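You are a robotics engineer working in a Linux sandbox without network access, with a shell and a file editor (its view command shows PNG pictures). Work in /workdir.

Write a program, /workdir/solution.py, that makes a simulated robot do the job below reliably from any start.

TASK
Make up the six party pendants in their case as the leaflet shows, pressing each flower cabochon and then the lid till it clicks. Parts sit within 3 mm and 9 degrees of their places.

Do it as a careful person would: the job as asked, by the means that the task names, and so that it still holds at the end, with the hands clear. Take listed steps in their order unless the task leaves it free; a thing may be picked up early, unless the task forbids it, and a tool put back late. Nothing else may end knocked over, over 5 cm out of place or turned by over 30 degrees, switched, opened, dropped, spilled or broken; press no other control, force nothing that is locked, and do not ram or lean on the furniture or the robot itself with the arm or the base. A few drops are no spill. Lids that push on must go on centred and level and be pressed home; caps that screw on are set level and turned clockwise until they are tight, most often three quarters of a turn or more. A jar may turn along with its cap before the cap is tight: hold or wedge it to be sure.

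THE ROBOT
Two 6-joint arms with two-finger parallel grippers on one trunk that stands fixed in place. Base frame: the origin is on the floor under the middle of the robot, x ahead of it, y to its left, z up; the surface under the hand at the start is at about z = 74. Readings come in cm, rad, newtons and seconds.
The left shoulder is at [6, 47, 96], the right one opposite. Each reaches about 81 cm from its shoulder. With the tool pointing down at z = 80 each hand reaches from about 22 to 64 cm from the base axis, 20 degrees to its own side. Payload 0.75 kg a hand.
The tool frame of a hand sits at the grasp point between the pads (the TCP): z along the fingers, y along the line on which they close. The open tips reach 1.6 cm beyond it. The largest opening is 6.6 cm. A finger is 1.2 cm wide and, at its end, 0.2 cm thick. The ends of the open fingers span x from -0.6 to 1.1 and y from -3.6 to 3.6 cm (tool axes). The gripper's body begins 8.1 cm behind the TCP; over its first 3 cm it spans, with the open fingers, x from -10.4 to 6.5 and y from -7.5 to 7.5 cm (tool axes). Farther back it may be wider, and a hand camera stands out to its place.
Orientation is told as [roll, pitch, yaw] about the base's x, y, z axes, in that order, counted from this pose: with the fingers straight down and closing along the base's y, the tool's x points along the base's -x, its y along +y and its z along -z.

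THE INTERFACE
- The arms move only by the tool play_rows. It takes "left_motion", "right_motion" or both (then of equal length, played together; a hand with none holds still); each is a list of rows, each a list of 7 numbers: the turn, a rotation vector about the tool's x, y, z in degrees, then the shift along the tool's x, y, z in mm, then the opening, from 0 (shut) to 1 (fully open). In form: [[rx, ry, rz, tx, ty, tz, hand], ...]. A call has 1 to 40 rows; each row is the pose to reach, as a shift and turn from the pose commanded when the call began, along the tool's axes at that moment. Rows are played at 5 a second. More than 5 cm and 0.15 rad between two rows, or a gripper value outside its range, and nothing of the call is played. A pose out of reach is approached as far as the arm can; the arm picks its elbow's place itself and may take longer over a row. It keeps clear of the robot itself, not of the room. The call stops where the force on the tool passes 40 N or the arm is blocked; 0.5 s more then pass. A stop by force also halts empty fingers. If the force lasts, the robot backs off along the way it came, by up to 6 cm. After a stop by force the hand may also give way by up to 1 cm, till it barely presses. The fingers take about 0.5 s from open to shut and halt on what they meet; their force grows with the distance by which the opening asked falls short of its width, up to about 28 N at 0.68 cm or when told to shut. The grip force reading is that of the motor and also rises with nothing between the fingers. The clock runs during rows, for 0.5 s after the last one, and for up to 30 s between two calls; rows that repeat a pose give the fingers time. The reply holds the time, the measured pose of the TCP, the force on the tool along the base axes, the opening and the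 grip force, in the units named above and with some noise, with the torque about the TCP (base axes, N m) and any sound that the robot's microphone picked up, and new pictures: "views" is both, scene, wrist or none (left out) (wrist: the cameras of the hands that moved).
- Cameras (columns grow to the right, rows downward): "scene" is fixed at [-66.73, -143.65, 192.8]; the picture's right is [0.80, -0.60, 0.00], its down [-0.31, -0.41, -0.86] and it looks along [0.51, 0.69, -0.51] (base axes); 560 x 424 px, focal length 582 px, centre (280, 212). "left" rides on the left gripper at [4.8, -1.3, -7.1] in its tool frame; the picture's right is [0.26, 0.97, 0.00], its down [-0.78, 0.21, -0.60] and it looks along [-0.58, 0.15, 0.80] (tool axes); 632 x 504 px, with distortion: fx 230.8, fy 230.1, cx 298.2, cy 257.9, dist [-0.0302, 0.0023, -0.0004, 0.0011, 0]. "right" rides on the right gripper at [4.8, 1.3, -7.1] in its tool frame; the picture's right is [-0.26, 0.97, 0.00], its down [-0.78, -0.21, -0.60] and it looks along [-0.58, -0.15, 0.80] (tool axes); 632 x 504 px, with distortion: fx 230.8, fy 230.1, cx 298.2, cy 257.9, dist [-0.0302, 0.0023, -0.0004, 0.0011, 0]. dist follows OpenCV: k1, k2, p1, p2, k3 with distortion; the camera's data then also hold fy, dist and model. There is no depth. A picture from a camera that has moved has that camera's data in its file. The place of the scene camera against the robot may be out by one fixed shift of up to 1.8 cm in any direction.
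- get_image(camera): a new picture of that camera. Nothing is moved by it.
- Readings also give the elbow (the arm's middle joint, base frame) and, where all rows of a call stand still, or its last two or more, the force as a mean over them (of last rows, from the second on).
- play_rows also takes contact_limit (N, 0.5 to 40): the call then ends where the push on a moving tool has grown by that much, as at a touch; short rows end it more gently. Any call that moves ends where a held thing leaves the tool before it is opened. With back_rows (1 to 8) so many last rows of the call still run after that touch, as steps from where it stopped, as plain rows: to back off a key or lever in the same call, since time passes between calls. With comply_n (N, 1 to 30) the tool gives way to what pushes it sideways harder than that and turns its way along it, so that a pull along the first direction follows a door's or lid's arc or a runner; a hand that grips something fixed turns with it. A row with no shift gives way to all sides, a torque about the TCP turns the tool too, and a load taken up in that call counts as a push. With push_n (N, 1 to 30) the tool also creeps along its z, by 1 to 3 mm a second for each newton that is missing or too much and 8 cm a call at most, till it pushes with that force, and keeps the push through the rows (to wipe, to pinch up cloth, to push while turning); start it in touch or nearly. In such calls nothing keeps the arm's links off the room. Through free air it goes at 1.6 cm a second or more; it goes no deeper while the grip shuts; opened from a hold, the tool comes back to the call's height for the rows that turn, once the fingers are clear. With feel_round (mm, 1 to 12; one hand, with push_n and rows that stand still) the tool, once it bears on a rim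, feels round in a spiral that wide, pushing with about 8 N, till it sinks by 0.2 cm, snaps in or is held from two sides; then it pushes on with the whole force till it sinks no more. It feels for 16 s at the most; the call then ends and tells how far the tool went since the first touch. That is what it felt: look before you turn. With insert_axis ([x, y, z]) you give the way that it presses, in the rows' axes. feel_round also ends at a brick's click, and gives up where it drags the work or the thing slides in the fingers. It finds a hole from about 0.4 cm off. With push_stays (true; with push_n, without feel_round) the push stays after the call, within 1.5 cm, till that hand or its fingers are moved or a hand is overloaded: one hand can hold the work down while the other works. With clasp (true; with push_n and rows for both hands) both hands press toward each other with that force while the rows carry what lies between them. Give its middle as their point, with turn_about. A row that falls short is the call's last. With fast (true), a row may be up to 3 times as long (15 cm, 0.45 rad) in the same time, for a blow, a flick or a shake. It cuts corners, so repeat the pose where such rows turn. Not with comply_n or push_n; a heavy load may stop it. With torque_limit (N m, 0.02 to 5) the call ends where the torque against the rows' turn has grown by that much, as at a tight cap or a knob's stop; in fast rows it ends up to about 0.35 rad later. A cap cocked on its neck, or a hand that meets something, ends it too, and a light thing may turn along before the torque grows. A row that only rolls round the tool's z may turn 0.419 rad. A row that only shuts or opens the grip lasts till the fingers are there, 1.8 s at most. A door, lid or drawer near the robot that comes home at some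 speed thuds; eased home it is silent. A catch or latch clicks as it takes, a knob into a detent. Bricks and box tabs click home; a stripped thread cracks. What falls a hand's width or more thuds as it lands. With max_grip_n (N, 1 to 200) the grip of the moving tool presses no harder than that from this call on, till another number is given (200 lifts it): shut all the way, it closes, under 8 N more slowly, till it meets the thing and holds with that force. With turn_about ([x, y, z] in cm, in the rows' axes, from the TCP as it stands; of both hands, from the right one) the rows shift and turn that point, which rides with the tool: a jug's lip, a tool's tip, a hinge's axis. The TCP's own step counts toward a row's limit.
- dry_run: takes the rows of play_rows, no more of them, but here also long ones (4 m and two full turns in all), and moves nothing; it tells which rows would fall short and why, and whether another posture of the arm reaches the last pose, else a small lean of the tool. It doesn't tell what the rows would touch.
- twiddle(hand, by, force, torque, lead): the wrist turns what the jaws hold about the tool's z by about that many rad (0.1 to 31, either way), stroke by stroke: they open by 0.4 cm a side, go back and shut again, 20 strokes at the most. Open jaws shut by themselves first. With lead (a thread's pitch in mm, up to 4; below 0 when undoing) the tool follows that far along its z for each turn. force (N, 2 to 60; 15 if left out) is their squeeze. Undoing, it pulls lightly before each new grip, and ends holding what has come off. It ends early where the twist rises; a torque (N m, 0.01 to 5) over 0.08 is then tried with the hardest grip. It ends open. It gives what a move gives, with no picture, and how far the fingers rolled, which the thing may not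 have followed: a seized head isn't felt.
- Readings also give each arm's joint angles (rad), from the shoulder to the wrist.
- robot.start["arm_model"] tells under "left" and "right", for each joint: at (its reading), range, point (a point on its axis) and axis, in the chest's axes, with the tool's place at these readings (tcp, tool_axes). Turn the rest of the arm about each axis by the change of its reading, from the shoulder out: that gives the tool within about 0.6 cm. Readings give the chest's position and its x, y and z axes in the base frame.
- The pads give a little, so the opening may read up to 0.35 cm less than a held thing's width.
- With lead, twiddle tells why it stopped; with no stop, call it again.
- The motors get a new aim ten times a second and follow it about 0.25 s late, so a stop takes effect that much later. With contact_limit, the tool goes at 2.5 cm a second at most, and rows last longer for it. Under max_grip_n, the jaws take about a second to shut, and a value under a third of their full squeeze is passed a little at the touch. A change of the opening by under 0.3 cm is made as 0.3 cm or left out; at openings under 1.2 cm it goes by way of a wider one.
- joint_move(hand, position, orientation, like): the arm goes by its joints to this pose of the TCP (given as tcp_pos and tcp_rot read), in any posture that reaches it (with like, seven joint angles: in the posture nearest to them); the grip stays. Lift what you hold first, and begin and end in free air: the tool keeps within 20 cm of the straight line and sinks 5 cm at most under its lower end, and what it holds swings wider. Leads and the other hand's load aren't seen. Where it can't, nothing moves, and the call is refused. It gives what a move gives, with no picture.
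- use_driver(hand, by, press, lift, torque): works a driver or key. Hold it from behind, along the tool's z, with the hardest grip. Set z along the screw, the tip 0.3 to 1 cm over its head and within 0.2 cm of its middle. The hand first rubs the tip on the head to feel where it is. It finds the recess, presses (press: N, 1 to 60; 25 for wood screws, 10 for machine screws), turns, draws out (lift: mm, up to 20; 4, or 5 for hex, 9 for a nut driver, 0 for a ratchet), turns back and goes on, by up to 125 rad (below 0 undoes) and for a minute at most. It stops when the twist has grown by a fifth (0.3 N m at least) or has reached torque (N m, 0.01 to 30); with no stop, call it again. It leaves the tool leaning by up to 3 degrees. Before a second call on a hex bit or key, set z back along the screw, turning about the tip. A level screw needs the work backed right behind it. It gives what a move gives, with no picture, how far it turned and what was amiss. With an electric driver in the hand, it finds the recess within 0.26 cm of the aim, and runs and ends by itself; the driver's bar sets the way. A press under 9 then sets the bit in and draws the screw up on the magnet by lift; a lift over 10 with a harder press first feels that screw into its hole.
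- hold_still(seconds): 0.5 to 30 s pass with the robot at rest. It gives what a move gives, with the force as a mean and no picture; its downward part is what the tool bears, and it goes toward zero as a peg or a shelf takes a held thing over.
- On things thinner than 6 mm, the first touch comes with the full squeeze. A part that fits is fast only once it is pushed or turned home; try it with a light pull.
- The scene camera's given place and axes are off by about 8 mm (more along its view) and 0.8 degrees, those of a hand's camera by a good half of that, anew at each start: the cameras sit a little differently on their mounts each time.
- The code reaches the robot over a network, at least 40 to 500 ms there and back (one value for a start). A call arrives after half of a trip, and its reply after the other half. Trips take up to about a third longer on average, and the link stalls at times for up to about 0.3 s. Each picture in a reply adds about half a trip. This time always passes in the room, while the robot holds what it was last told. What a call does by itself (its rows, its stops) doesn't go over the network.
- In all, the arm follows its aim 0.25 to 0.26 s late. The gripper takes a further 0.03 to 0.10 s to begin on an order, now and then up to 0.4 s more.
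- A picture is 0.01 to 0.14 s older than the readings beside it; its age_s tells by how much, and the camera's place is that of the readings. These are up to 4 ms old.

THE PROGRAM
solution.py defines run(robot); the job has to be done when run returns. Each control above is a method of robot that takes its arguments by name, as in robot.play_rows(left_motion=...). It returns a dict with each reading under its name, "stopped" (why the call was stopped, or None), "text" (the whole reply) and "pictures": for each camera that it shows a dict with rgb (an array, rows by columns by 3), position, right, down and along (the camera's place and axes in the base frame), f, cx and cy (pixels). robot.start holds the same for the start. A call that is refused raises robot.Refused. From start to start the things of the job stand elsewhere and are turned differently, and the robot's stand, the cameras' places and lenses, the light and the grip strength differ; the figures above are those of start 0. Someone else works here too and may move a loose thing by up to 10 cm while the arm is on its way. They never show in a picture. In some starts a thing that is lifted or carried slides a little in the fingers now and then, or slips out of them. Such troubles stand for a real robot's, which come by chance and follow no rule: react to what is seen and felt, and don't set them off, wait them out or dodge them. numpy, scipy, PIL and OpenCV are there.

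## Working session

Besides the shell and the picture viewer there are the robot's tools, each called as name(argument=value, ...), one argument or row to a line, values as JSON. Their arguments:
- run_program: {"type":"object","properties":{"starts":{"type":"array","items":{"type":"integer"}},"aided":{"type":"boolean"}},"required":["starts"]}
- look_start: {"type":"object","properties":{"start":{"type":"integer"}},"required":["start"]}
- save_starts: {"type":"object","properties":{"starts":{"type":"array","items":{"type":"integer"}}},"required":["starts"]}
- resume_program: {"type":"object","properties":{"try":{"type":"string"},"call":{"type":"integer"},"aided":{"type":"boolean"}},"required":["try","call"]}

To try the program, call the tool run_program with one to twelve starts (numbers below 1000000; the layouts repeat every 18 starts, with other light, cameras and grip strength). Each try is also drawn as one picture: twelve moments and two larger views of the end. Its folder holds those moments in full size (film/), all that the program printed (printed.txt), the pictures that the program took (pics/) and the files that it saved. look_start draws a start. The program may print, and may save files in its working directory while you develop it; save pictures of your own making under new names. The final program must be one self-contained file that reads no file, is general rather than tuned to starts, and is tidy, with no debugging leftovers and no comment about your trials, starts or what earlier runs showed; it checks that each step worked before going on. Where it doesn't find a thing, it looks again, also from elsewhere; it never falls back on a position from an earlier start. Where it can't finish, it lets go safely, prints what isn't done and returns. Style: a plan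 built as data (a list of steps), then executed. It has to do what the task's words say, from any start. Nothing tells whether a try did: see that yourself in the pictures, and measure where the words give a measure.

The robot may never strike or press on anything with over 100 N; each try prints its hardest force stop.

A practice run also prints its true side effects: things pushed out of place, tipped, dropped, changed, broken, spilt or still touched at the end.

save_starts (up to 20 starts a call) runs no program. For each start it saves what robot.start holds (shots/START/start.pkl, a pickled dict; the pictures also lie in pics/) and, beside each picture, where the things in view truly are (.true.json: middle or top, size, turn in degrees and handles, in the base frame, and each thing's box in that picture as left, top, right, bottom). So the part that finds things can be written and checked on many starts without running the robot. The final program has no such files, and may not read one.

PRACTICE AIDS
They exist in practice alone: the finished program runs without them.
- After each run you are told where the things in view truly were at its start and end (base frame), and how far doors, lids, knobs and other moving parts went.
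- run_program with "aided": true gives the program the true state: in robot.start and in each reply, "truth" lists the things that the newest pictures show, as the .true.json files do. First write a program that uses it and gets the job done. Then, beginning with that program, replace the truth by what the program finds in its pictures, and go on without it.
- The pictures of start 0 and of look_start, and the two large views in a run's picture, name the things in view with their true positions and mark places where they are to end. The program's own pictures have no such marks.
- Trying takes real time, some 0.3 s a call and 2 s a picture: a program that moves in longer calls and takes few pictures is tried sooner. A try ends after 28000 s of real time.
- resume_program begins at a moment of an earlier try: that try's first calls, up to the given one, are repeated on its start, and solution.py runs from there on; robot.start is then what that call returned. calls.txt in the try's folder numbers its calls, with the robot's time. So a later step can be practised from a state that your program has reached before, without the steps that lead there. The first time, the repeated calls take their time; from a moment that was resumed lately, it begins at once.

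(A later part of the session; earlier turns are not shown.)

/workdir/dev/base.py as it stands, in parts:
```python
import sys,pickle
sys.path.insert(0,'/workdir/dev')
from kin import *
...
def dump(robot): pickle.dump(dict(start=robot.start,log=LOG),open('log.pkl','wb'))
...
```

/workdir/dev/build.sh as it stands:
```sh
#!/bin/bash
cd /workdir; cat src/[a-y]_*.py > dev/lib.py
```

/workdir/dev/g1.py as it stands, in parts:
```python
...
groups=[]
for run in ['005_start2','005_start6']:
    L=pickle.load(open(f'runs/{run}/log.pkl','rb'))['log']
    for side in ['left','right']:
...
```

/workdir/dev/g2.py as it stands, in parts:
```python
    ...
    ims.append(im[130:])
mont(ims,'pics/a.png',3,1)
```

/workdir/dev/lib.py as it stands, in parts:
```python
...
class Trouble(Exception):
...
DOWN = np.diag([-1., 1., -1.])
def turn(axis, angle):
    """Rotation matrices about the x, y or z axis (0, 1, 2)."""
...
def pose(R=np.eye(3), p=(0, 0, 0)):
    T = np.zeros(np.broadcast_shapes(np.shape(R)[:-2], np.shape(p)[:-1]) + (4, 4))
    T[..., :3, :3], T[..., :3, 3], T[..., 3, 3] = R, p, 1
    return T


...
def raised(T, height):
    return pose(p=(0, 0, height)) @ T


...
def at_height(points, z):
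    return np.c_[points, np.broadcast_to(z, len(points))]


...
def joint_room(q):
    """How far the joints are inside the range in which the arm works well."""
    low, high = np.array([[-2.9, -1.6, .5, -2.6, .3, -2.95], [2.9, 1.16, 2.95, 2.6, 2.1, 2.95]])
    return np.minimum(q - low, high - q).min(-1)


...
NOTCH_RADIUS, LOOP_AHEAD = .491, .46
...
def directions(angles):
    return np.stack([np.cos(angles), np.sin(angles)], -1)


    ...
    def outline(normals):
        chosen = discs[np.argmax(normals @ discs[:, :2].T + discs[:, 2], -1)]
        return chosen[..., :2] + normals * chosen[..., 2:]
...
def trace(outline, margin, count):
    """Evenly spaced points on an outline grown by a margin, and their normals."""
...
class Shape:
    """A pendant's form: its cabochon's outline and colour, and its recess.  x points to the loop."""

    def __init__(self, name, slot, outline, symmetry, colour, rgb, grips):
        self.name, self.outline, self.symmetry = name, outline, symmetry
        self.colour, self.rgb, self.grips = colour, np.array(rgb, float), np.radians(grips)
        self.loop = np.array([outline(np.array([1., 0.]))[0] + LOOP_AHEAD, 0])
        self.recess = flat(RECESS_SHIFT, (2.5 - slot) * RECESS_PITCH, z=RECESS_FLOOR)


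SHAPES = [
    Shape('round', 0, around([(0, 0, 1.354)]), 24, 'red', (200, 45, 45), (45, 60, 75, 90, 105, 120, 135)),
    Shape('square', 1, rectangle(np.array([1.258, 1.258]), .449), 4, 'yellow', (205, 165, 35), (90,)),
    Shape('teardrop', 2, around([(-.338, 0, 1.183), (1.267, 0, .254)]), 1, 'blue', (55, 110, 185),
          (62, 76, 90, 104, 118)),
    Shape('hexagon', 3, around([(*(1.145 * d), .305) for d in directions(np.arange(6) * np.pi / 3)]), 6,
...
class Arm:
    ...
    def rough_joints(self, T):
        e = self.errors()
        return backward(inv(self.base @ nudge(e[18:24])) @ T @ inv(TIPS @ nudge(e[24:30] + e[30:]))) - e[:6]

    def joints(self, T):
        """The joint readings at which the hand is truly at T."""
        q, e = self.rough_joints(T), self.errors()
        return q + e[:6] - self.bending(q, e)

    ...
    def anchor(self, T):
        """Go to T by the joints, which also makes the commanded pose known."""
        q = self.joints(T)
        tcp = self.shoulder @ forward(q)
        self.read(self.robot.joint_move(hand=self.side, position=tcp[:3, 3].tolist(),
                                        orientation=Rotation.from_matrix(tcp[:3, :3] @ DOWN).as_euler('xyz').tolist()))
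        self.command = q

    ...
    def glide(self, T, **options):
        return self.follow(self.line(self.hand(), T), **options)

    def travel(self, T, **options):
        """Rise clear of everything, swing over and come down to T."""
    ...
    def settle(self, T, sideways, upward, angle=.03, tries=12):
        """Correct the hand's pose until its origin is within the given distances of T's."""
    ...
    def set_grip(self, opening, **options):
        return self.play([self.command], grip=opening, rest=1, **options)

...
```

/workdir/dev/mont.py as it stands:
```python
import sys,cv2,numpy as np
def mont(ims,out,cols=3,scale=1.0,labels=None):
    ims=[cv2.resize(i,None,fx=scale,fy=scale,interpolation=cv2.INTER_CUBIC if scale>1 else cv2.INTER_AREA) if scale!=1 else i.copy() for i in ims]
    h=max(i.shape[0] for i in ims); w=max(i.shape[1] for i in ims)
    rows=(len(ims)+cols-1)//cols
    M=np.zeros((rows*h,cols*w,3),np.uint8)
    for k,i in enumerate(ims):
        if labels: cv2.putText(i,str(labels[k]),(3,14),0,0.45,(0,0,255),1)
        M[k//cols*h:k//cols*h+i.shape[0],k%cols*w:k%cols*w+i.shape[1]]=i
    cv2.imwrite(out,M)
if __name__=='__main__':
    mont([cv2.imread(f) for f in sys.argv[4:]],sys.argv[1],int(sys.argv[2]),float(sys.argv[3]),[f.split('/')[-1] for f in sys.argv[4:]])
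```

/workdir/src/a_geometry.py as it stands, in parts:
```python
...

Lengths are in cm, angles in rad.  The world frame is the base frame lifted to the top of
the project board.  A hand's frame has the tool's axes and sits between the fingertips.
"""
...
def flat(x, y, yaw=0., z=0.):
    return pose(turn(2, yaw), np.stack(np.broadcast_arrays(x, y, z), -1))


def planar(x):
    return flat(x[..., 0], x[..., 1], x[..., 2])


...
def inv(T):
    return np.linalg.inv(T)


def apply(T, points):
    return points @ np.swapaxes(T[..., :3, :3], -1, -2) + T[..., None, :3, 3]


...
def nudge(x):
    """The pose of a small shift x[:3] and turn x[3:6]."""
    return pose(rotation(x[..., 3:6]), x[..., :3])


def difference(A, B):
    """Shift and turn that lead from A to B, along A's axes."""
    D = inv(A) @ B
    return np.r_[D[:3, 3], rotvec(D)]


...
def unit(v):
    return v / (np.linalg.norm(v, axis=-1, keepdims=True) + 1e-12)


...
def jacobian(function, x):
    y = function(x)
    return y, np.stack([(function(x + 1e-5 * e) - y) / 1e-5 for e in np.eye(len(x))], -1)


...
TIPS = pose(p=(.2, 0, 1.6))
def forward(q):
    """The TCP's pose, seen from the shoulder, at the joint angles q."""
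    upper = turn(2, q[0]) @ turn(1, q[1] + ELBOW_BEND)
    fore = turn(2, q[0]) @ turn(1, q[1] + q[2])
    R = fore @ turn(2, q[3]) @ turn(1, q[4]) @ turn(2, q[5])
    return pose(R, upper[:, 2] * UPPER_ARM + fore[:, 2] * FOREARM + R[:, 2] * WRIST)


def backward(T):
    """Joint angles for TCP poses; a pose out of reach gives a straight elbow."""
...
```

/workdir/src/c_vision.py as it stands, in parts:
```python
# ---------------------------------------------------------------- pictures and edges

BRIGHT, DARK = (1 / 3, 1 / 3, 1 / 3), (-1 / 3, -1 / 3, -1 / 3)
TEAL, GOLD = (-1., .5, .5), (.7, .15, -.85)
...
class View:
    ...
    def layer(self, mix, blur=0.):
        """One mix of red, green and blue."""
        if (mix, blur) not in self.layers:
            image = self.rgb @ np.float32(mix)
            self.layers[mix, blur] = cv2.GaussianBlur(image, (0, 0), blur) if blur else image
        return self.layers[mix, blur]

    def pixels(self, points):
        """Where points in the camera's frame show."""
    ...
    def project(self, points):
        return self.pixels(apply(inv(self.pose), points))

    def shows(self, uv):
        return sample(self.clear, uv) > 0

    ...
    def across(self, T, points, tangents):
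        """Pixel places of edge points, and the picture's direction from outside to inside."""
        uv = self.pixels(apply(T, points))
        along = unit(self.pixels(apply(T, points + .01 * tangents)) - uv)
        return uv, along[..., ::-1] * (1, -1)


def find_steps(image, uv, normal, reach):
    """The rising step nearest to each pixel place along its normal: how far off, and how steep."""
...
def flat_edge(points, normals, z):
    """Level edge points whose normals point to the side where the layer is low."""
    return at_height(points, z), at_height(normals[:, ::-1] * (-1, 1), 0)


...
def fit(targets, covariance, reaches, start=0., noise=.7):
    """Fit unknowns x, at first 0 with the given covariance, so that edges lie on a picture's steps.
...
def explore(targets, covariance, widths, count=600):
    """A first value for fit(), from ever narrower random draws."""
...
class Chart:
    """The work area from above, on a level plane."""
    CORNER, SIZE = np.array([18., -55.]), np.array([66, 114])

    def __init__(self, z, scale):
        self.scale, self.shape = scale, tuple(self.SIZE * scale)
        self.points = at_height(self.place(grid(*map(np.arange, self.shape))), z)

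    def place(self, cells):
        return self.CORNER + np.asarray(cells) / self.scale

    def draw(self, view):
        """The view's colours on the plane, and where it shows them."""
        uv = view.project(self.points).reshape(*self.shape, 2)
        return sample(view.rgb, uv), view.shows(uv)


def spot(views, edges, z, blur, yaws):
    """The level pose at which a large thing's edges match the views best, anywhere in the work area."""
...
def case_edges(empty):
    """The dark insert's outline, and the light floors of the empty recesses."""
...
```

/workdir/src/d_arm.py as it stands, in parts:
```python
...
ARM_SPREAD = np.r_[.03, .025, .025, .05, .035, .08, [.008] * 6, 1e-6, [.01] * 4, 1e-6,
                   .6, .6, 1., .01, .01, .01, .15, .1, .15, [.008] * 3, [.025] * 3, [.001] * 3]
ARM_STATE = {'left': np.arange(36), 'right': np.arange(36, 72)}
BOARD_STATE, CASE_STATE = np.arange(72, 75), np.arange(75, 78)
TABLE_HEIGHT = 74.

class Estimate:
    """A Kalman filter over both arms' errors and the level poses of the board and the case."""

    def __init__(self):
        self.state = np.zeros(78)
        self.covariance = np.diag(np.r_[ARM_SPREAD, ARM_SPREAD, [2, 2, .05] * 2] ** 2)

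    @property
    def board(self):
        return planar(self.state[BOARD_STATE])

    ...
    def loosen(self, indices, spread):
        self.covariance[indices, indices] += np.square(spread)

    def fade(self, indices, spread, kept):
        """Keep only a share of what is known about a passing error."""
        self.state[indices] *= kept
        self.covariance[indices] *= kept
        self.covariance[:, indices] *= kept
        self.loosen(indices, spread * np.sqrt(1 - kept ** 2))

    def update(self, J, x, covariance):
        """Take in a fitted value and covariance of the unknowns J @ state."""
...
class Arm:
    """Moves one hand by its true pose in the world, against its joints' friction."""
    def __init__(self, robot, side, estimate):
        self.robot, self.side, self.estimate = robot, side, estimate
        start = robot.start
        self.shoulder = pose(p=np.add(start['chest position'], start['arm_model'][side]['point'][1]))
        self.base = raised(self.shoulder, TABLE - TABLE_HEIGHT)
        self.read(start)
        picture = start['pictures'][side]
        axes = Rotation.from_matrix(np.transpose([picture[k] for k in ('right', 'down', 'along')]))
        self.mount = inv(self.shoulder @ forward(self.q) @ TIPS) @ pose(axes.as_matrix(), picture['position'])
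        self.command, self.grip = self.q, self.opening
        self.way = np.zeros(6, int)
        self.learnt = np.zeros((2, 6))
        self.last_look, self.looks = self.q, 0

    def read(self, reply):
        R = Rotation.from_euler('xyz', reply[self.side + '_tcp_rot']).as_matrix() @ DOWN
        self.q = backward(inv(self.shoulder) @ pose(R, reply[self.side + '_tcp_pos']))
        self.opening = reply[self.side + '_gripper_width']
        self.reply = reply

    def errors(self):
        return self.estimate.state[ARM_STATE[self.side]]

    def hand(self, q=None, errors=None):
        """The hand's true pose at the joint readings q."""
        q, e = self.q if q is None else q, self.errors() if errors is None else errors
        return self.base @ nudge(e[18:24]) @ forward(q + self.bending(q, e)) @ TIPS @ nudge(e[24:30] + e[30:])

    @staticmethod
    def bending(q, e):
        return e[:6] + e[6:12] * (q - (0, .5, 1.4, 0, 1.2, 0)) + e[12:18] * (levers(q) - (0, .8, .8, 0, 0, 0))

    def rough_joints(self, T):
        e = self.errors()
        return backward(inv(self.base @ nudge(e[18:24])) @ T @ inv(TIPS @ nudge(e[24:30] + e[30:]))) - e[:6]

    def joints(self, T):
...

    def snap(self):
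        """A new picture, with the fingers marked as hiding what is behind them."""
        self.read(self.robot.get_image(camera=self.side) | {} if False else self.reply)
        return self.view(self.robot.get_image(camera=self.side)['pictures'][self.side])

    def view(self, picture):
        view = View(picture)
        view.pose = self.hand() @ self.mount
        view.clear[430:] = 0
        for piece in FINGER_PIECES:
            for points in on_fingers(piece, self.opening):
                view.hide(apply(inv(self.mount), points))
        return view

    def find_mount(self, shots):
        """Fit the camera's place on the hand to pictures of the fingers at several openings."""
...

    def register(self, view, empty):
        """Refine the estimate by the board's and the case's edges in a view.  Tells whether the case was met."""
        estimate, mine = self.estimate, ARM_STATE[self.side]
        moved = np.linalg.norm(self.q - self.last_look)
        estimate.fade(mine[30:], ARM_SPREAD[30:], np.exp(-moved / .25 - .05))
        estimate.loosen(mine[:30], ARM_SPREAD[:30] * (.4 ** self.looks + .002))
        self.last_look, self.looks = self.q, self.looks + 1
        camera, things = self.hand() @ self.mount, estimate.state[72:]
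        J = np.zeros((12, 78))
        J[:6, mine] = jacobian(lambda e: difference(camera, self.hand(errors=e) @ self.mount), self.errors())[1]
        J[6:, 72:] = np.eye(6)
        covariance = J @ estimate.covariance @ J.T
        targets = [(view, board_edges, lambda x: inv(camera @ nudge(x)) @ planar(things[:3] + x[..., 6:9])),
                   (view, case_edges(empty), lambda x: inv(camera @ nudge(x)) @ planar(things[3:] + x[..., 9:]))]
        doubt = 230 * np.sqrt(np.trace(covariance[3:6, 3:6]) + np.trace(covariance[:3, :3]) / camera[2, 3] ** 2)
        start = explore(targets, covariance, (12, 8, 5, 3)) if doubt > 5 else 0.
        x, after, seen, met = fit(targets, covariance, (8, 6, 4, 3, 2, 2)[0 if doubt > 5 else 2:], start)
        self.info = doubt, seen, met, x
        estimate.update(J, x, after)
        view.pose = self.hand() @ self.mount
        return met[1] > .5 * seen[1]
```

```bash
cd /workdir/src; python3 - <<'E'
s=open('a_geometry.py').read()
s=s.replace('''The world frame is the base frame lifted to the top of
the project board.  A hand's''','''The world frame sits on the middle of the project board's
top, x away from the robot.  A hand's''')
open('a_geometry.py','w').write(s)
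s=open('c_vision.py').read()
s=s.replace("CORNER, SIZE = np.array([18., -55.]), np.array([66, 114])","CORNER, SIZE = np.array([-30., -50.]), np.array([60, 100])")
open('c_vision.py','w').write(s)
s=open('d_arm.py').read()
s=s.replace("TABLE_HEIGHT = 74.","TABLE_HEIGHT, WORK_AHEAD = 74., 46.")
s=s.replace('''"""A Kalman filter over both arms' errors and the level poses of the board and the case."""''','''"""A Kalman filter over both arms' errors, the board's pose before the robot and the case's on the board."""''')
s=s.replace("[2, 2, .05] * 2]","[2, 2, .06, .5, .5, .03]]")
s=s.replace("        self.state = np.zeros(78)\n","        self.state = np.zeros(78)\n        self.state[BOARD_STATE] = WORK_AHEAD, 0, 0\n")
a=s.index("    def errors(self):");b=s.index("    @staticmethod")
s=s[:a]+'''    def errors(self):
        return self.estimate.state[self.indices]

    def root(self, e):
        return inv(planar(e[36:])) @ self.base @ nudge(e[18:24])

    def hand(self, q=None, errors=None):
        """The hand's true pose at the joint readings q."""
        q, e = self.q if q is None else q, self.errors() if errors is None else errors
        return self.root(e) @ forward(q + self.bending(q, e)) @ TIPS @ nudge(e[24:30] + e[30:36])

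'''+s[b:]
s=s.replace("backward(inv(self.base @ nudge(e[18:24])) @ T @ inv(TIPS @ nudge(e[24:30] + e[30:]))) - e[:6]","backward(inv(self.root(e)) @ T @ inv(TIPS @ nudge(e[24:30] + e[30:36]))) - e[:6]")
s=s.replace("        start = robot.start\n","        self.indices = np.r_[ARM_STATE[side], BOARD_STATE]\n        start = robot.start\n")
a=s.index("    def register(");
s=s[:a]+'''    def register(self, view, empty):
        """Refine the estimate by the board's and the case's edges in a view.

        Tells whether the case was met where expected, or None if too little of it shows.
        """
        estimate = self.estimate
        estimate.fade(self.indices[30:36], ARM_SPREAD[30:], np.exp(-np.linalg.norm(self.q - self.last_look) / .25 - .05))
        estimate.loosen(self.indices[:30], ARM_SPREAD[:30] * (.3 * .5 ** self.looks + .002))
        estimate.loosen(CASE_STATE, (.01, .01, .0005))
        self.last_look, self.looks = self.q, self.looks + 1
        camera, case = self.hand() @ self.mount, estimate.state[CASE_STATE]
        J = np.zeros((9, 78))
        J[:6, self.indices] = jacobian(lambda e: difference(camera, self.hand(errors=e) @ self.mount), self.errors())[1]
        J[6:, CASE_STATE] = np.eye(3)
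        targets = [(view, board_edges, lambda x: inv(camera @ nudge(x))),
                   (view, case_edges(empty), lambda x: inv(camera @ nudge(x)) @ planar(case + x[..., 6:]))]
        for attempt in range(3):
            covariance = J @ estimate.covariance @ J.T
            shift, swing = np.diag(covariance)[[0, 1, 2, 6, 7]].sum(), np.diag(covariance)[3:6].sum()
            unsure = attempt == 1 or np.sqrt(swing + shift / camera[2, 3] ** 2) > .025
            used = targets[:1] if attempt == 2 else targets
            start = explore(used, covariance, (12, 8, 5, 3)) if unsure else 0.
            x, after, seen, met = fit(used, covariance, (8, 6, 4, 3, 2, 2)[0 if unsure else 2:], start)
            if attempt == 2 or seen[1] < 40 or met[1] > .6 * seen[1]:
                break
            estimate.loosen(CASE_STATE, (.4, .4, .02))
        self.info = unsure, attempt, seen, met
        estimate.update(J, x, after)
        view.pose = self.hand() @ self.mount
        return False if attempt == 2 else None if seen[1] < 40 else True


'''
a=s.index("    def snap(");b=s.index("    def view(")
s=s[:a]+'''    def picture(self):
        return self.robot.get_image(camera=self.side)['pictures'][self.side]

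'''+s[b:]
open('d_arm.py','w').write(s)
E
cd ..; dev/build.sh; cat > dev/t1.py <<'E'
import sys,pickle,time
sys.path.insert(0,'/workdir/dev')
from lib import *
np.set_printoptions(precision=3,suppress=True,linewidth=170)
class Rb: pass
def replay(run,verbose=False):
  D=pickle.load(open(f'runs/{run}/log.pkl','rb'));rb=Rb();rb.start=D['start']
  est=Estimate();arms={s:Arm(rb,s,est) for s in('left','right')}
  first=True;out=[]
  for s,a in arms.items():
    a.find_mount([(e['rep']['pictures'][s],e['rep'][s+'_gripper_width']) for e in D['log'] if e['kind']=='finger' and e['side']==s][0:3:2])
    if first:
        est.state[BOARD_STATE]+=spot([a.view(rb.start['pictures'][s])],board_edges,0,1.,np.arange(-.6,.61,.05));est.state[CASE_STATE]=spot([a.view(rb.start['pictures'][s])],case_edges(SHAPES),1.2,.4,np.arange(-1.5,1.51,.05));first=False
    k=0
    for e in [dict(rep=rb.start,side=s,kind='start')]+D['log']:
        if e['side']!=s or s not in (e['rep'].get('pictures') or {}): continue
        a.read(e['rep']);v=a.view(e['rep']['pictures'][s]);t=time.time();h=a.hand();ok=a.register(v,SHAPES);k+=1
        if verbose and (k<6 or k%9==0 or ok is False): print(e['kind'],ok,a.info,a.hand()[:3,3]-h[:3,3],'%.2f'%(time.time()-t))
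        v.layers={}
        if e['kind'] not in('case','start','finger'): out.append((run,e['kind'],v,e['rep']['truth']))
    print(a.errors()[:6],est.state[72:])
  return out
if __name__=='__main__':
    out=replay('005_start2',True)+replay('005_start6')
    pickle.dump(out,open('dev/closeups.pkl','wb'))
E
python3 dev/t1.py
cat > dev/t2.py <<'E'
import sys,pickle,time
sys.path.insert(0,'/workdir/dev')
from lib import *
from mont import mont
from scipy.optimize import least_squares
np.set_printoptions(precision=3,suppress=True,linewidth=170)
V=pickle.load(open('dev/closeups.pkl','rb'))
P=dict(rim=.25,top=.8,lr=.4,lx=.46,lz=.2,lh=.2,inner=.05,ctop=.0,ch=.85,cbot=0.)
def mix(rgb): return tuple(unit(rgb-rgb.mean())*1.2)
def edges_for(sh,setting,P):
    def edges(eye):
        if setting:
            p,n=trace(sh.outline,0,60);k=(p[:,0]<0)|(abs(p[:,1])>.35)
            out=[(GOLD,*flat_edge((p+n*P['rim'])[k],n[k],P['top']))]
            c=sh.loop+[P['lx']-LOOP_AHEAD,0]
            if eye[0]>-.15*eye[2]:
                d=directions(np.linspace(-1.6,1.6,11));out.append((GOLD,*flat_edge(c+d*P['lr'],d,P['lz'])))
                d=directions(np.linspace(-1.3,1.3,5));out.append((GOLD,*flat_edge(c+d*P['lh'],-d,P['lz'])))
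            k=((eye[:2]-p)*n).sum(1)<-.2*eye[2]
            out.append((BRIGHT,*flat_edge((p+n*P['inner'])[k],-n[k],P['top'])))
            return out
        p,n=trace(sh.outline,0,60);f=((eye[:2]-p)*n).sum(1)/eye[2];k=(f<-.02)|(f>.15)
        return [(mix(sh.rgb),*flat_edge((p+n*np.where(f>0,P['cbot'],P['ctop'])[:,None])[k],n[k],np.where(f>0,0,P['ch'])[k]))]
    return edges
G={}
for run,kind,v,truth in V: G.setdefault((run,kind),[]).append((v,truth))
items=[]
for (run,kind),vs in G.items():
    t=[t for v,tr in vs for t in tr if t['name'].startswith(kind)][0]
    if t['tilt'] or t['foot_top_z'][0]<75: continue
    sh=[s for s in SHAPES if kind in(s.name,s.colour)][0];setting=kind==sh.name
    yaw=np.radians(t['yaw']+90);c=np.array(t['centre'][:2])-[43.5,4]-setting*.3*directions(yaw)
    items.append(dict(sh=sh,setting=setting,T=flat(*c,yaw),views=[v for v,_ in vs],kind=kind))
cov=np.diag([.2,.2,.001,.0001,.0001,.05])**2
for rnd in range(3):
  obs=[]
  for it in items:
    T=it['T'];tg=[(v,edges_for(it['sh'],it['setting'],P),lambda x,v=v:inv(v.pose)@T@nudge(x)) for v in it['views']]
    x,_,seen,met=fit(tg,cov,(6,4,3,2,2) if rnd==0 else (3,2));it['T']=T@nudge(x)
    if rnd in(0,):print(it['kind'],x[[0,1,5]],seen,met)
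    for v,e,pl in tg:
        C=inv(v.pose)@it['T'];eye=inv(C)[:3,3];o=[]
        for m,p,t in e(eye):
            if not len(p): o.append(None);continue
            uv,n=v.across(C,p,t);off,st=find_steps(v.layer(m),uv,n,2.5);o.append((uv+n*off[:,None],n,(st>4)&v.shows(uv)))
        obs.append((it,v,eye,o))
  keys=list(P)
  def one(ob,z,P):
    it,v,eye,o=ob;C=inv(v.pose)@it['T']@planar(z)
    return np.concatenate([((v.pixels(apply(C,p))-q[0])*q[1]).sum(1)[q[2]] for (m,p,t),q in zip(edges_for(it['sh'],it['setting'],P)(eye),o) if q is not None])
  p0=np.array([P[k] for k in keys]);H=np.eye(len(keys))*10;b=np.zeros(len(keys));R=[]
  for ob in obs:
    r,J=jacobian(lambda z:one(ob,z[:3],dict(zip(keys,p0+z[3:]))),np.zeros(3+len(keys)));w=1/(1+(r/.5)**2)/.3**2;A=J.T@(J*w[:,None]);g=J.T@(w*r);A[:3,:3]+=np.diag([1/.03**2]*2+[1/.005**2])
    K=A[3:,:3]@np.linalg.inv(A[:3,:3]);H+=A[3:,3:]-K@A[:3,3:];b+=g[3:]-K@g[:3];R.append(r)
  P=dict(zip(keys,p0-np.linalg.solve(H,b)));print({k:round(float(v),3) for k,v in P.items()},np.median(abs(np.concatenate(R))))
ims=[]
for it,v,eye,o in obs[::2][:24]:
    c=v.project(it['T'][None,:3,3])[0];im=cv2.resize(cv2.getRectSubPix(v.rgb[...,::-1].astype(np.uint8),(100,100),tuple(map(float,c))),None,fx=3,fy=3,interpolation=cv2.INTER_CUBIC)
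    for m,p,t in edges_for(it['sh'],it['setting'],P)(eye):
        for u in (v.project(apply(it['T'],p))-c+50)*3-.5: cv2.circle(im,(int(u[0]*16),int(u[1]*16)),14,(0,0,255) if it['setting'] else (0,0,0),-1,cv2.LINE_AA,4)
    ims.append(im)
mont(ims,'pics/a.png',6)
E
python3 dev/t2.py
```

```text
start True (np.True_, 0, array([197, 306]), array([183, 305])) [ 0.442 -0.193  0.176] 0.20
case True (np.True_, 0, array([ 38, 474]), array([ 38, 461])) [ 2.113  1.986 -0.214] 0.19
case True (np.False_, 0, array([117, 200]), array([111, 196])) [ 0.074 -0.278 -0.024] 0.02
case True (np.False_, 0, array([119, 245]), array([104, 244])) [ 0.121 -0.005 -0.07 ] 0.02
case True (np.False_, 0, array([110, 283]), array([ 97, 281])) [-0.017  0.069 -0.058] 0.02
case True (np.False_, 0, array([125, 423]), array([107, 416])) [-0.004  0.012 -0.008] 0.03
case True (np.False_, 0, array([ 55, 209]), array([ 50, 192])) [-0.028 -0.007 -0.011] 0.02
case True (np.False_, 0, array([129, 476]), array([113, 449])) [0.03  0.007 0.035] 0.03
case True (np.False_, 0, array([ 54, 259]), array([ 50, 254])) [ 0.004  0.015 -0.005] 0.02
teardrop None (np.False_, 0, array([27, 18]), array([22, 11])) [-0.016 -0.001 -0.058] 0.02
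finger True (np.False_, 0, array([100,  68]), array([92, 66])) [0.01  0.004 0.012] 0.02
[ 0.043  0.002 -0.002 -0.011  0.005  0.127] [45.4    5.541  0.044  3.532  0.022 -0.001]
start True (np.True_, 0, array([168, 240]), array([157, 235])) [2.128 1.193 0.463] 0.19
case True (np.True_, 0, array([ 51, 309]), array([ 25, 297])) [ 0.199  0.179 -0.061] 0.19
case True (np.True_, 0, array([ 51, 457]), array([ 50, 434])) [-0.078 -0.086 -0.033] 0.20
case True (np.False_, 0, array([178, 419]), array([158, 407])) [-0.045  0.018 -0.032] 0.03
case True (np.False_, 0, array([129, 417]), array([115, 410])) [-0.009 -0.003 -0.032] 0.03
case True (np.False_, 0, array([126, 445]), array([119, 425])) [-0.023  0.004 -0.005] 0.03
case True (np.False_, 0, array([ 75, 285]), array([ 60, 276])) [ 0.012 -0.006  0.029] 0.02
case True (np.False_, 0, array([ 90, 163]), array([ 81, 162])) [ 0.005  0.005 -0.02 ] 0.02
case True (np.False_, 0, array([ 99, 195]), array([ 91, 195])) [-0.006  0.004  0.016] 0.02
blue None (np.False_, 0, array([24,  7]), array([15,  7])) [ 0.007  0.006 -0.014] 0.02
green None (np.False_, 0, array([25,  0]), array([21,  0])) [ 0.038 -0.     0.004] 0.02
[-0.01  -0.002 -0.011  0.072  0.01  -0.018] [43.631  4.466  0.008  3.522 -0.028  0.001]
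[ 0.022  0.002  0.004 -0.049  0.017  0.007] [43.656  4.107  0.01   3.531  0.033 -0.001]
[-0.     0.     0.013  0.023 -0.016  0.049] [43.366  4.128  0.005  3.511 -0.047  0.   ]
round [-0.011  0.02   0.021] [77 93 94] [66 89 75]
square [ 0.013 -0.051 -0.001] [72 88 89] [67 80 39]
teardrop [0.033 0.022 0.01 ] [91 72 88] [80 51 73]
hexagon [0.03  0.089 0.011] [76 76 90] [52 74 74]
oval [ 0.011  0.076 -0.009] [95 74 95] [86 70 75]
red [ 0.059 -0.01   0.   ] [40 39 38] [40 39 33]
yellow [ 0.045  0.032 -0.001] [33 43 32] [33 43 32]
blue [-0.023 -0.079  0.006] [43 43 55] [43 24 46]
pink [ 0.014 -0.027  0.007] [40 50 43] [40 40 43]
purple [-0.021  0.075  0.001] [37 38 36] [36 38 36]
green [ 0.005 -0.056 -0.002] [45 55 28] [44 37 27]
round [ 0.003  0.032 -0.031] [95 76 90] [76 71 57]
square [ 0.007 -0.027 -0.011] [100 101  87] [81 74 79]
teardrop [-0.048  0.046  0.002] [72 89 86] [64 67 72]
hexagon [-0.019  0.008  0.   ] [99 90 90] [79 81 81]
oval [-0.001 -0.092 -0.002] [95 89 92] [59 77 75]
triangle [0.034 0.014 0.004] [76 92 77] [75 81 64]
red [-0.009 -0.05   0.   ] [41 40 38] [39 38 38]
blue [0.013 0.105 0.003] [33 56] [27 37]
purple [0.026 0.037 0.001] [41 38 38] [40 38 38]
green [ 0.01  -0.064 -0.004] [45 57 57] [32 36 33]
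{'rim': 0.252, 'top': 0.817, 'lr': 0.374, 'lx': 0.458, 'lz': 0.388, 'lh': 0.164, 'inner': 0.059, 'ctop': -0.011, 'ch': 0.847, 'cbot': -0.028} 0.29077059030238417
{'rim': 0.251, 'top': 0.826, 'lr': 0.369, 'lx': 0.459, 'lz': 0.425, 'lh': 0.161, 'inner': 0.061, 'ctop': -0.013, 'ch': 0.855, 'cbot': -0.034} 0.18065547942928556
{'rim': 0.251, 'top': 0.829, 'lr': 0.367, 'lx': 0.459, 'lz': 0.434, 'lh': 0.16, 'inner': 0.061, 'ctop': -0.014, 'ch': 0.86, 'cbot': -0.037} 0.16195308416927773
```

View /workdir/pics/a.png

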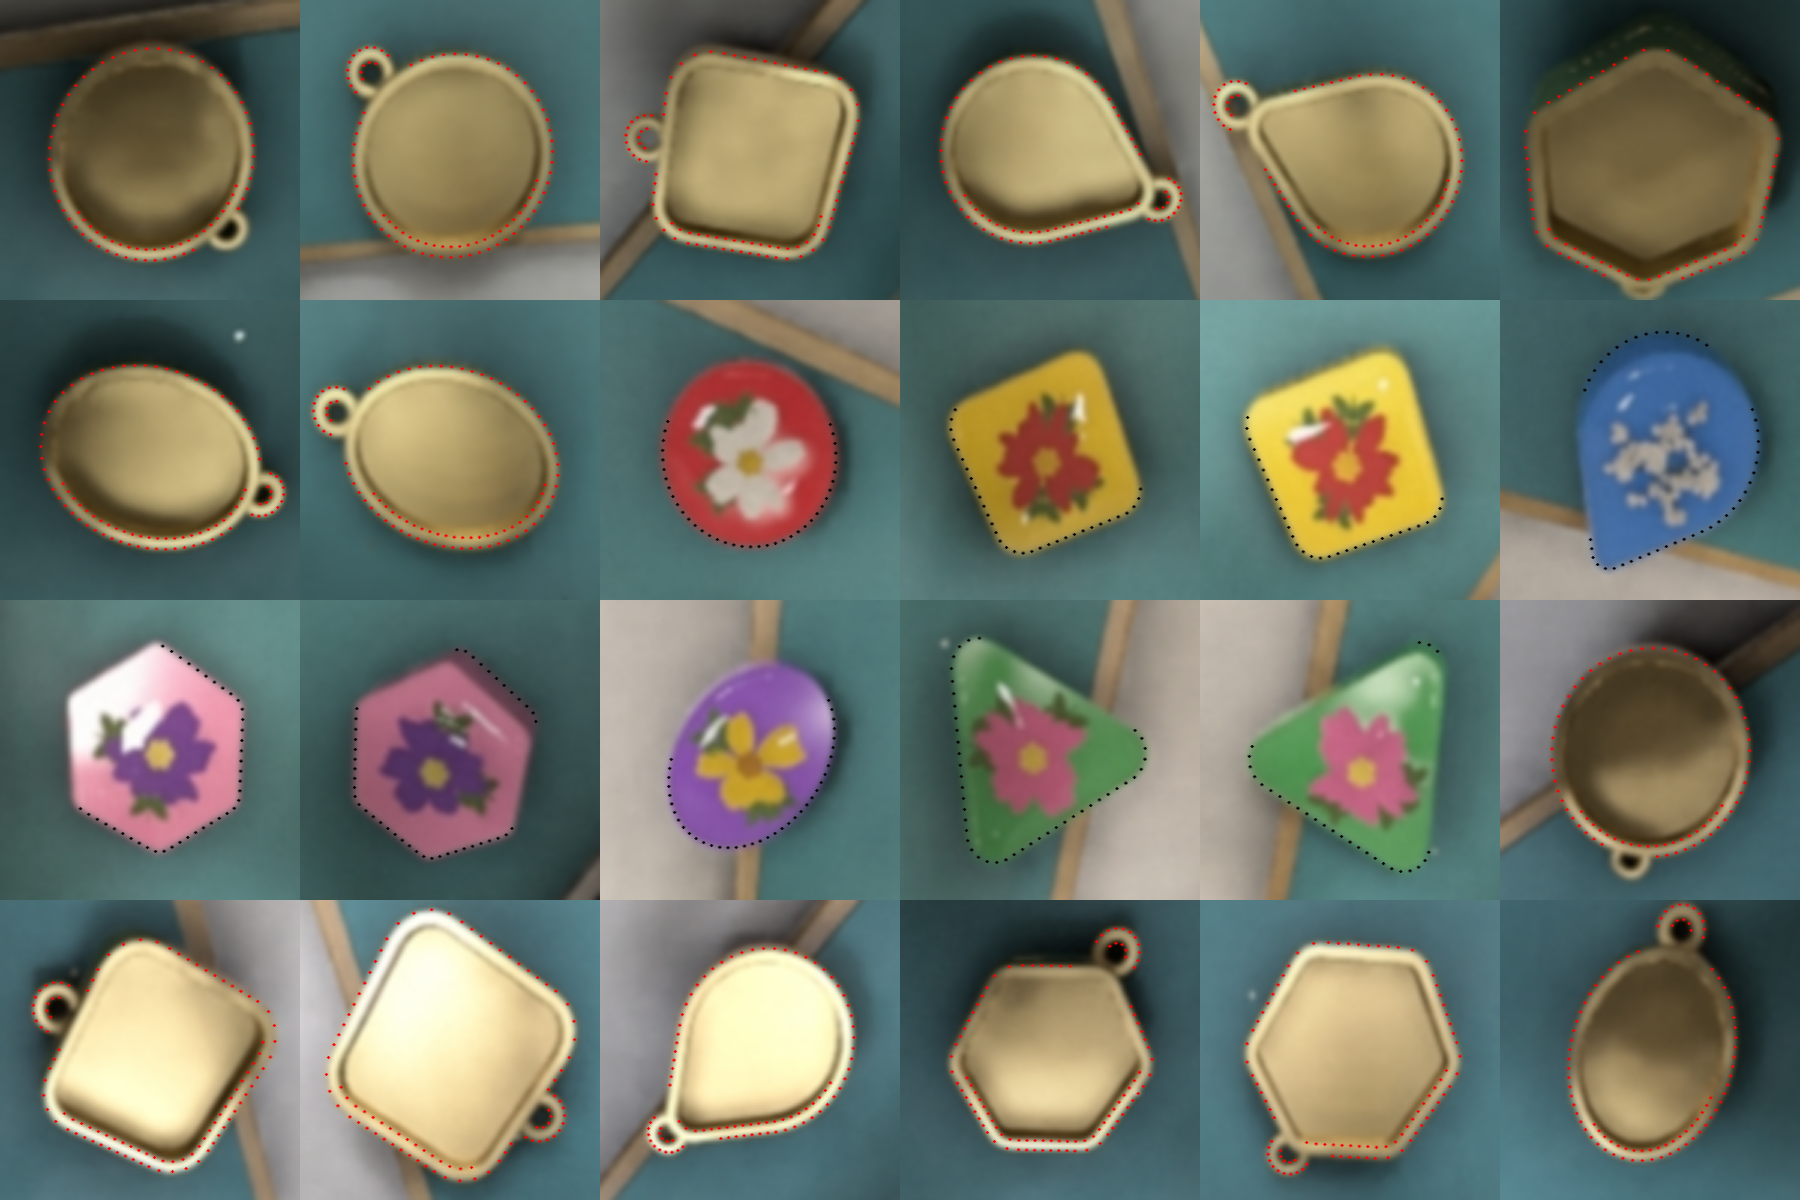

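```bash
cd /workdir/src; cat > e_parts.py <<'E'
# ---------------------------------------------------------------- settings and cabochons

PAD = np.array([(x, 0, z) for z in np.arange(0, -1.2, -.05) for x in np.linspace(-.417 + .36 * z, .417 - .2 * z, 13)])


class Part:
    """A loose part.  Its frame sits under the middle of its outline."""
    margin = wall = grip_height = 0.

    def __init__(self, shape):
        self.shape, self.pose = shape, None
        self.points, self.normals = trace(shape.outline, self.margin, 60)
        self.body = np.vstack([at_height(self.points[::3], z) for z in (0, self.wall)])

    def grasp(self, angle, pitch):
        """The hand's pose in the part's frame, closing along angle, and the part's width there."""
        ends = self.shape.outline(directions(angle + np.array([-.02, .02, np.pi - .02, np.pi + .02])))
        R = turn(2, angle - np.pi / 2) @ DOWN @ turn(1, pitch)
        pad = PAD @ R.T
        height = self.grip_height - pad[:, 2].min()
        touching = pad[pad[:, 2] + height < self.wall].mean(0)
        width = (ends[:2] - ends[2:]).mean(0) @ directions(angle) + 2 * self.margin
        return pose(R, (*(ends.mean(0) - touching[:2]), height)), width


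class Setting(Part):
    margin, wall, grip_height = .25, .83, .33

    def __init__(self, shape):
        super().__init__(shape)
        self.name, self.symmetry, self.grips = shape.name + ' setting', 1, shape.grips
        self.body = np.vstack([self.body, at_height(shape.loop + .37 * directions(np.array([-1., 0, 1.])), .43)])

    def edges(self, eye):
        """The rim's outer edge, its inner edge where the wall below it shows, and the loop."""
        points, normals = self.points, self.normals
        outer = (points[:, 0] < 0) | (abs(points[:, 1]) > .35)
        inner = ((eye[:2] - points) * normals).sum(1) < -.2 * eye[2]
        found = [(GOLD, *flat_edge(points[outer], normals[outer], self.wall)),
                 (BRIGHT, *flat_edge((points - .19 * normals)[inner], -normals[inner], self.wall))]
        if eye[0] > -.5 * eye[2]:
            ring, hole = directions(np.linspace(-1.5, 1.5, 11)), directions(np.linspace(-1.2, 1.2, 5))
            found += [(GOLD, *flat_edge(self.shape.loop + .367 * ring, ring, .43)),
                      (GOLD, *flat_edge(self.shape.loop + .16 * hole, -hole, .43))]
        return found


class Cabochon(Part):
    margin, wall, grip_height = -.014, .86, .38

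    def __init__(self, shape):
        super().__init__(shape)
        self.name, self.symmetry = shape.colour + ' cabochon', shape.symmetry
        turns = np.arange(self.symmetry) * 2 * np.pi / self.symmetry
        self.grips = np.unique(np.round((shape.grips[:, None] + turns + .001) % np.pi - .001, 4))
        self.mix = tuple(1.2 * unit(shape.rgb - shape.rgb.mean()))

    def edges(self, eye):
        """The silhouette: the shoulder where the wall is turned away, the foot where it shows."""
        shown = ((eye[:2] - self.points) * self.normals).sum(1) / abs(eye[2])
        keep = (shown < .03) | (shown > .15)
        foot = shown[keep] > .1
        points = self.points[keep] - .02 * foot[:, None] * self.normals[keep]
        return [(self.mix, *flat_edge(points, self.normals[keep], np.where(foot, 0, self.wall)))]


def measure(part, guess, views, spread, reaches=(6, 4, 3, 2, 2)):
    """Fit a part's pose to views.  Returns it with the share of its edge points that were met in each."""
    targets = [(view, part.edges, lambda x, C=inv(view.pose) @ guess: C @ nudge(x)) for view in views]
    x, _, seen, met = fit(targets, np.diag(spread) ** 2, reaches, noise=.5)
    return guess @ nudge(x), met / np.maximum(seen, 20)


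E
cd ..; dev/build.sh; cat > dev/rig.py <<'E'
import sys,pickle
sys.path.insert(0,'/workdir/dev')
from lib import *
np.set_printoptions(precision=3,suppress=True,linewidth=170)
LOG=[];VIEWS=[]
_follow=Arm.follow
def follow(s,path,moving=None,**k):
    q0=s.q;c0=s.command;r=_follow(s,path,moving,**k)
    LOG.append(dict(side=s.side,q0=q0,c0=c0,goal=path[-1],n=len(path),moving=moving,q=s.q,c=s.command,way=s.way.copy(),learnt=s.learnt.copy(),stopped=s.reply['stopped']));return r
Arm.follow=follow
def down(x,y,z,yaw=0,pitch=0): return pose(turn(2,yaw)@DOWN@turn(1,pitch),(x,y,z))
class Rig:
    def __init__(s,robot):
        s.robot=robot;s.est=Estimate();s.arms={k:Arm(robot,k,s.est) for k in('left','right')};s.empty=list(SHAPES);s.out=open('out.txt','w')
        s.truth={t['name']:t for t in robot.start.get('truth',[])}
    def p(s,*a): print(*a,file=s.out,flush=True)
    def look(s,a,tag=''):
        r=s.robot.get_image(camera=a.side);v=a.view(r['pictures'][a.side]);v.met=a.register(v,s.empty)
        s.truth.update({t['name']:t for t in r.get('truth',[])})
        VIEWS.append(dict(tag=tag,side=a.side,pic=r['pictures'][a.side],pose=v.pose,hand=a.hand(),opening=a.opening,mount=a.mount,case=s.est.case,info=a.info));return v
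    def park(s,a):
        sg=1 if a.side=='left' else -1
        a.travel(inv(s.est.board)@down(32,42*sg,22,-.2*sg))
    def start(s):
        for a in s.arms.values():
            sg=1 if a.side=='left' else -1
            a.anchor(down(-14,38*sg,24));s1=(a.picture(),a.opening);a.set_grip(2.5);s.p('mount',a.find_mount([s1,(a.picture(),a.opening)]));a.set_grip(6.6)
        for a in s.arms.values():
            sg=1 if a.side=='left' else -1
            a.travel(inv(s.est.board)@down(42,14*sg,24,0,.3))
            if sg==1:
                pic=a.picture();s.est.state[BOARD_STATE]+=spot([a.view(pic)],board_edges,0,1.,np.arange(-.6,.61,.05));s.est.state[CASE_STATE]=spot([a.view(pic)],case_edges(SHAPES),1.2,.4,np.arange(-1.5,1.51,.05))
            s.look(a,'cal')
            for x,y,z,yaw,pitch in[(2,20,14,-.9,0),(-4,10,7,0,.3),(-2,12,9,-1.6,0),(3,16,7,1.2,0),(0,24,9,-2.4,-.2)]:
                T=down(x,y*sg,z,yaw*sg,pitch)
                if joint_room(a.joints(T))<0: s.p('skip',T[:3,3]);continue
                a.travel(T);h=a.hand();s.look(a,'cal');s.p(a.info,a.hand()[:3,3]-h[:3,3])
            s.park(a)
    def guess(s,part):
        t=[t for n,t in s.truth.items() if n.startswith(part.name.split()[0])][0];b=s.truth['teal project board']
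        yaw=np.radians(t['yaw']+90);c=np.array(t['centre'][:2])-b['centre'][:2]-isinstance(part,Setting)*.3*directions(yaw)
        return flat(*c,yaw,t['foot_top_z'][0]-75.1)
    def tr(s,part): return [(t['centre'],t['yaw'],t['tilt']) for n,t in s.truth.items() if n.startswith(part.name.split()[0])]
    def dump(s): pickle.dump(dict(log=LOG,views=VIEWS,start=s.robot.start),open('log.pkl','wb'))
    def choose(s,a,part,goal,pitches=(0,.15,-.15,.3,-.3,.45,-.45,.6,-.6)):
        best=None
        for ang in np.r_[part.grips,part.grips+np.pi]:
            for pt in pitches:
                G,w=part.grasp(ang,pt);A=part.pose@G
                if joint_room(a.rough_joints(raised(A,np.zeros(1)[0])))<.03:continue
                for k in range(part.symmetry):
                    B=goal@flat(0,0,k*2*np.pi/part.symmetry);room=min(joint_room(a.rough_joints(A)),joint_room(a.rough_joints(B@G)))
                    c=abs(pt)-.3*min(room,.3)
                    if room>.03 and(best is None or c<best[0]):best=c,G,w,B,pt
        return best
    def pick(s,a,part,G,w):
        FL=[.15,.15,.02,.005,.005,.05]
        a.travel(raised(part.pose@G,3.5),grip=min(6.6,w+1.4));v=s.look(a,'hover');T,m=measure(part,part.pose,[v],FL);s.p(part.name,'hover',difference(part.pose,T),m);part.pose=T
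        a.glide(raised(T@G,.4));n=len(LOG);s.p('down',a.hand()[:3,3]-raised(T@G,.4)[:3,3]);ok=a.settle(T@G,.12,.08);s.p('settle',ok,len(LOG)-n,a.hand()[:3,3]-(T@G)[:3,3])
        v=s.look(a,'at');T,m=measure(part,part.pose,[v],FL);s.p('at',difference(part.pose,T),m,difference(T@G,a.hand()));part.pose=T
        h=a.hand();a.set_grip(0);s.p('closed',a.opening,w,a.reply[a.side+'_finger_force'],a.hand()[:3,3]-h[:3,3])
        v=s.look(a,'closed');T,m=measure(part,part.pose,[v],[.15,.15,.05,.03,.03,.06]);s.p('closed',difference(part.pose,T),m,difference(T@G,a.hand()));held=inv(a.hand())@T
        a.glide(raised(a.hand(),3.5));return s.inhand(a,part,held,'lifted')
    def inhand(s,a,part,held,tag):
        v=s.look(a,tag);T,m=measure(part,a.hand()@held,[v],[.1,.1,.05,.05,.05,.05]);s.p(tag,difference(a.hand()@held,T),m,a.opening,a.info);return inv(a.hand())@T
    def put(s,a,part,held,goal,gap,w,tol=.04):
        a.travel(raised(goal()@inv(held),gap+1.5));held=s.inhand(a,part,held,'over')
        a.glide(raised(goal()@inv(held),gap+.4));held=s.inhand(a,part,held,'near');n=len(LOG)
        want=raised(goal(),gap);ok=a.settle(want@inv(held),tol,.07,tries=30);s.p('settle',ok,len(LOG)-n,difference(want,a.hand()@held))
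        held=s.inhand(a,part,held,'settled');s.p('before release',difference(goal(),a.hand()@held))
        h=a.hand();a.set_grip(w+.8);s.p('open',a.hand()[:3,3]-h[:3,3],a.reply['text'].count('ound'))
        a.glide(raised(a.hand(),3));v=s.look(a,'released');T,m=measure(part,goal(),[v],[.1,.1,.15,.1,.1,.05]);s.p('released',difference(goal(),T),m,s.tr(part));part.pose=T
E
cat > solution.py <<'E'
import sys
sys.path.insert(0,'/workdir/dev')
from rig import *
def run(robot):
  r=Rig(robot)
  try:
    r.start();L,R=r.arms['left'],r.arms['right']
    for k,a in((0,L),(1,L),(2,L)):
        p=Setting(SHAPES[k]);p.pose=r.guess(p);goal=lambda:r.est.case@p.shape.recess
        b=r.choose(a,p,goal())
        if b is None: r.p('no grasp',p.name);continue
        _,G,w,B,pt=b;r.p('-----',p.name,pt)
        held=r.pick(a,p,G,w);r.empty.remove(p.shape);r.put(a,p,held,goal,.62,w)
  finally: r.dump()
E
```

```text
(no output)
```

run_program(
  starts=[2],
  aided=true,
)

```text
start 2: the program ran to its end; ended at 244 s after 151 calls; force stops 0; side effects: none; picture: runs/009_start2/film.png
truly, at the start (base frame, cm): round pendant setting middle [51.5, 35.9, 75.5], turned -139.0 degrees; square pendant setting middle [28.9, 11.9, 75.5], turned 122.0 degrees; teardrop pendant setting middle [56.8, 16.2, 75.5], turned -136.0 degrees; hexagon pendant setting middle [55.0, 7.0, 75.5], turned -122.0 degrees; oval pendant setting middle [51.7, 27.1, 75.5], turned -125.0 degrees; triangle pendant setting middle [57.2, 39.1, 75.0], turned 3.0 degrees; red flower cabochon middle [30.4, -26.3, 75.7], turned -175.0 degrees; yellow flower cabochon middle [32.0, -19.4, 75.7], turned 139.0 degrees; blue flower cabochon middle [57.0, -10.3, 75.7], turned -105.0 degrees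; pink flower cabochon middle [52.8, -3.2, 75.7], turned -99.0 degrees; purple flower cabochon middle [45.6, -29.9, 75.7], turned 55.0 degrees; green flower cabochon middle [57.6, -16.2, 75.7], turned -77.0 degrees; clear pendant case lid middle [36.0, 4.0, 76.2], turned -90.0 degrees; teal project board middle [43.5, 4.0, 74.5], turned -90.0 degrees; long pendant case middle [47.0, 4.0, 75.8], turned -90.0 degrees
truly, at the end (base frame, cm): round pendant setting middle [47.0, 18.0, 76.3], turned -90.0 degrees; square pendant setting middle [47.0, 12.3, 76.3], turned -90.0 degrees; teardrop pendant setting middle [47.0, 6.9, 76.3], turned -92.0 degrees; hexagon pendant setting middle [55.0, 7.0, 75.5], turned -122.0 degrees; red flower cabochon middle [30.4, -26.3, 75.7], turned -175.0 degrees; yellow flower cabochon middle [32.0, -19.4, 75.7], turned 139.0 degrees; blue flower cabochon middle [57.0, -10.3, 75.7], turned -104.0 degrees; pink flower cabochon middle [52.8, -3.2, 75.7], turned -98.0 degrees; purple flower cabochon middle [45.6, -29.9, 75.7], turned 55.0 degrees; green flower cabochon middle [57.6, -16.2, 75.7], turned -77.0 degrees; clear pendant case lid middle [36.0, 4.0, 76.2], turned -90.0 degrees; long pendant case middle [47.0, 4.0, 75.8], turned -90.0 degrees; teal project board middle [43.5, 4.0, 74.5], turned -90.0 degrees; pendant set leaflet middle [77.9, 15.1, 87.3], turned -83.0 degrees
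```

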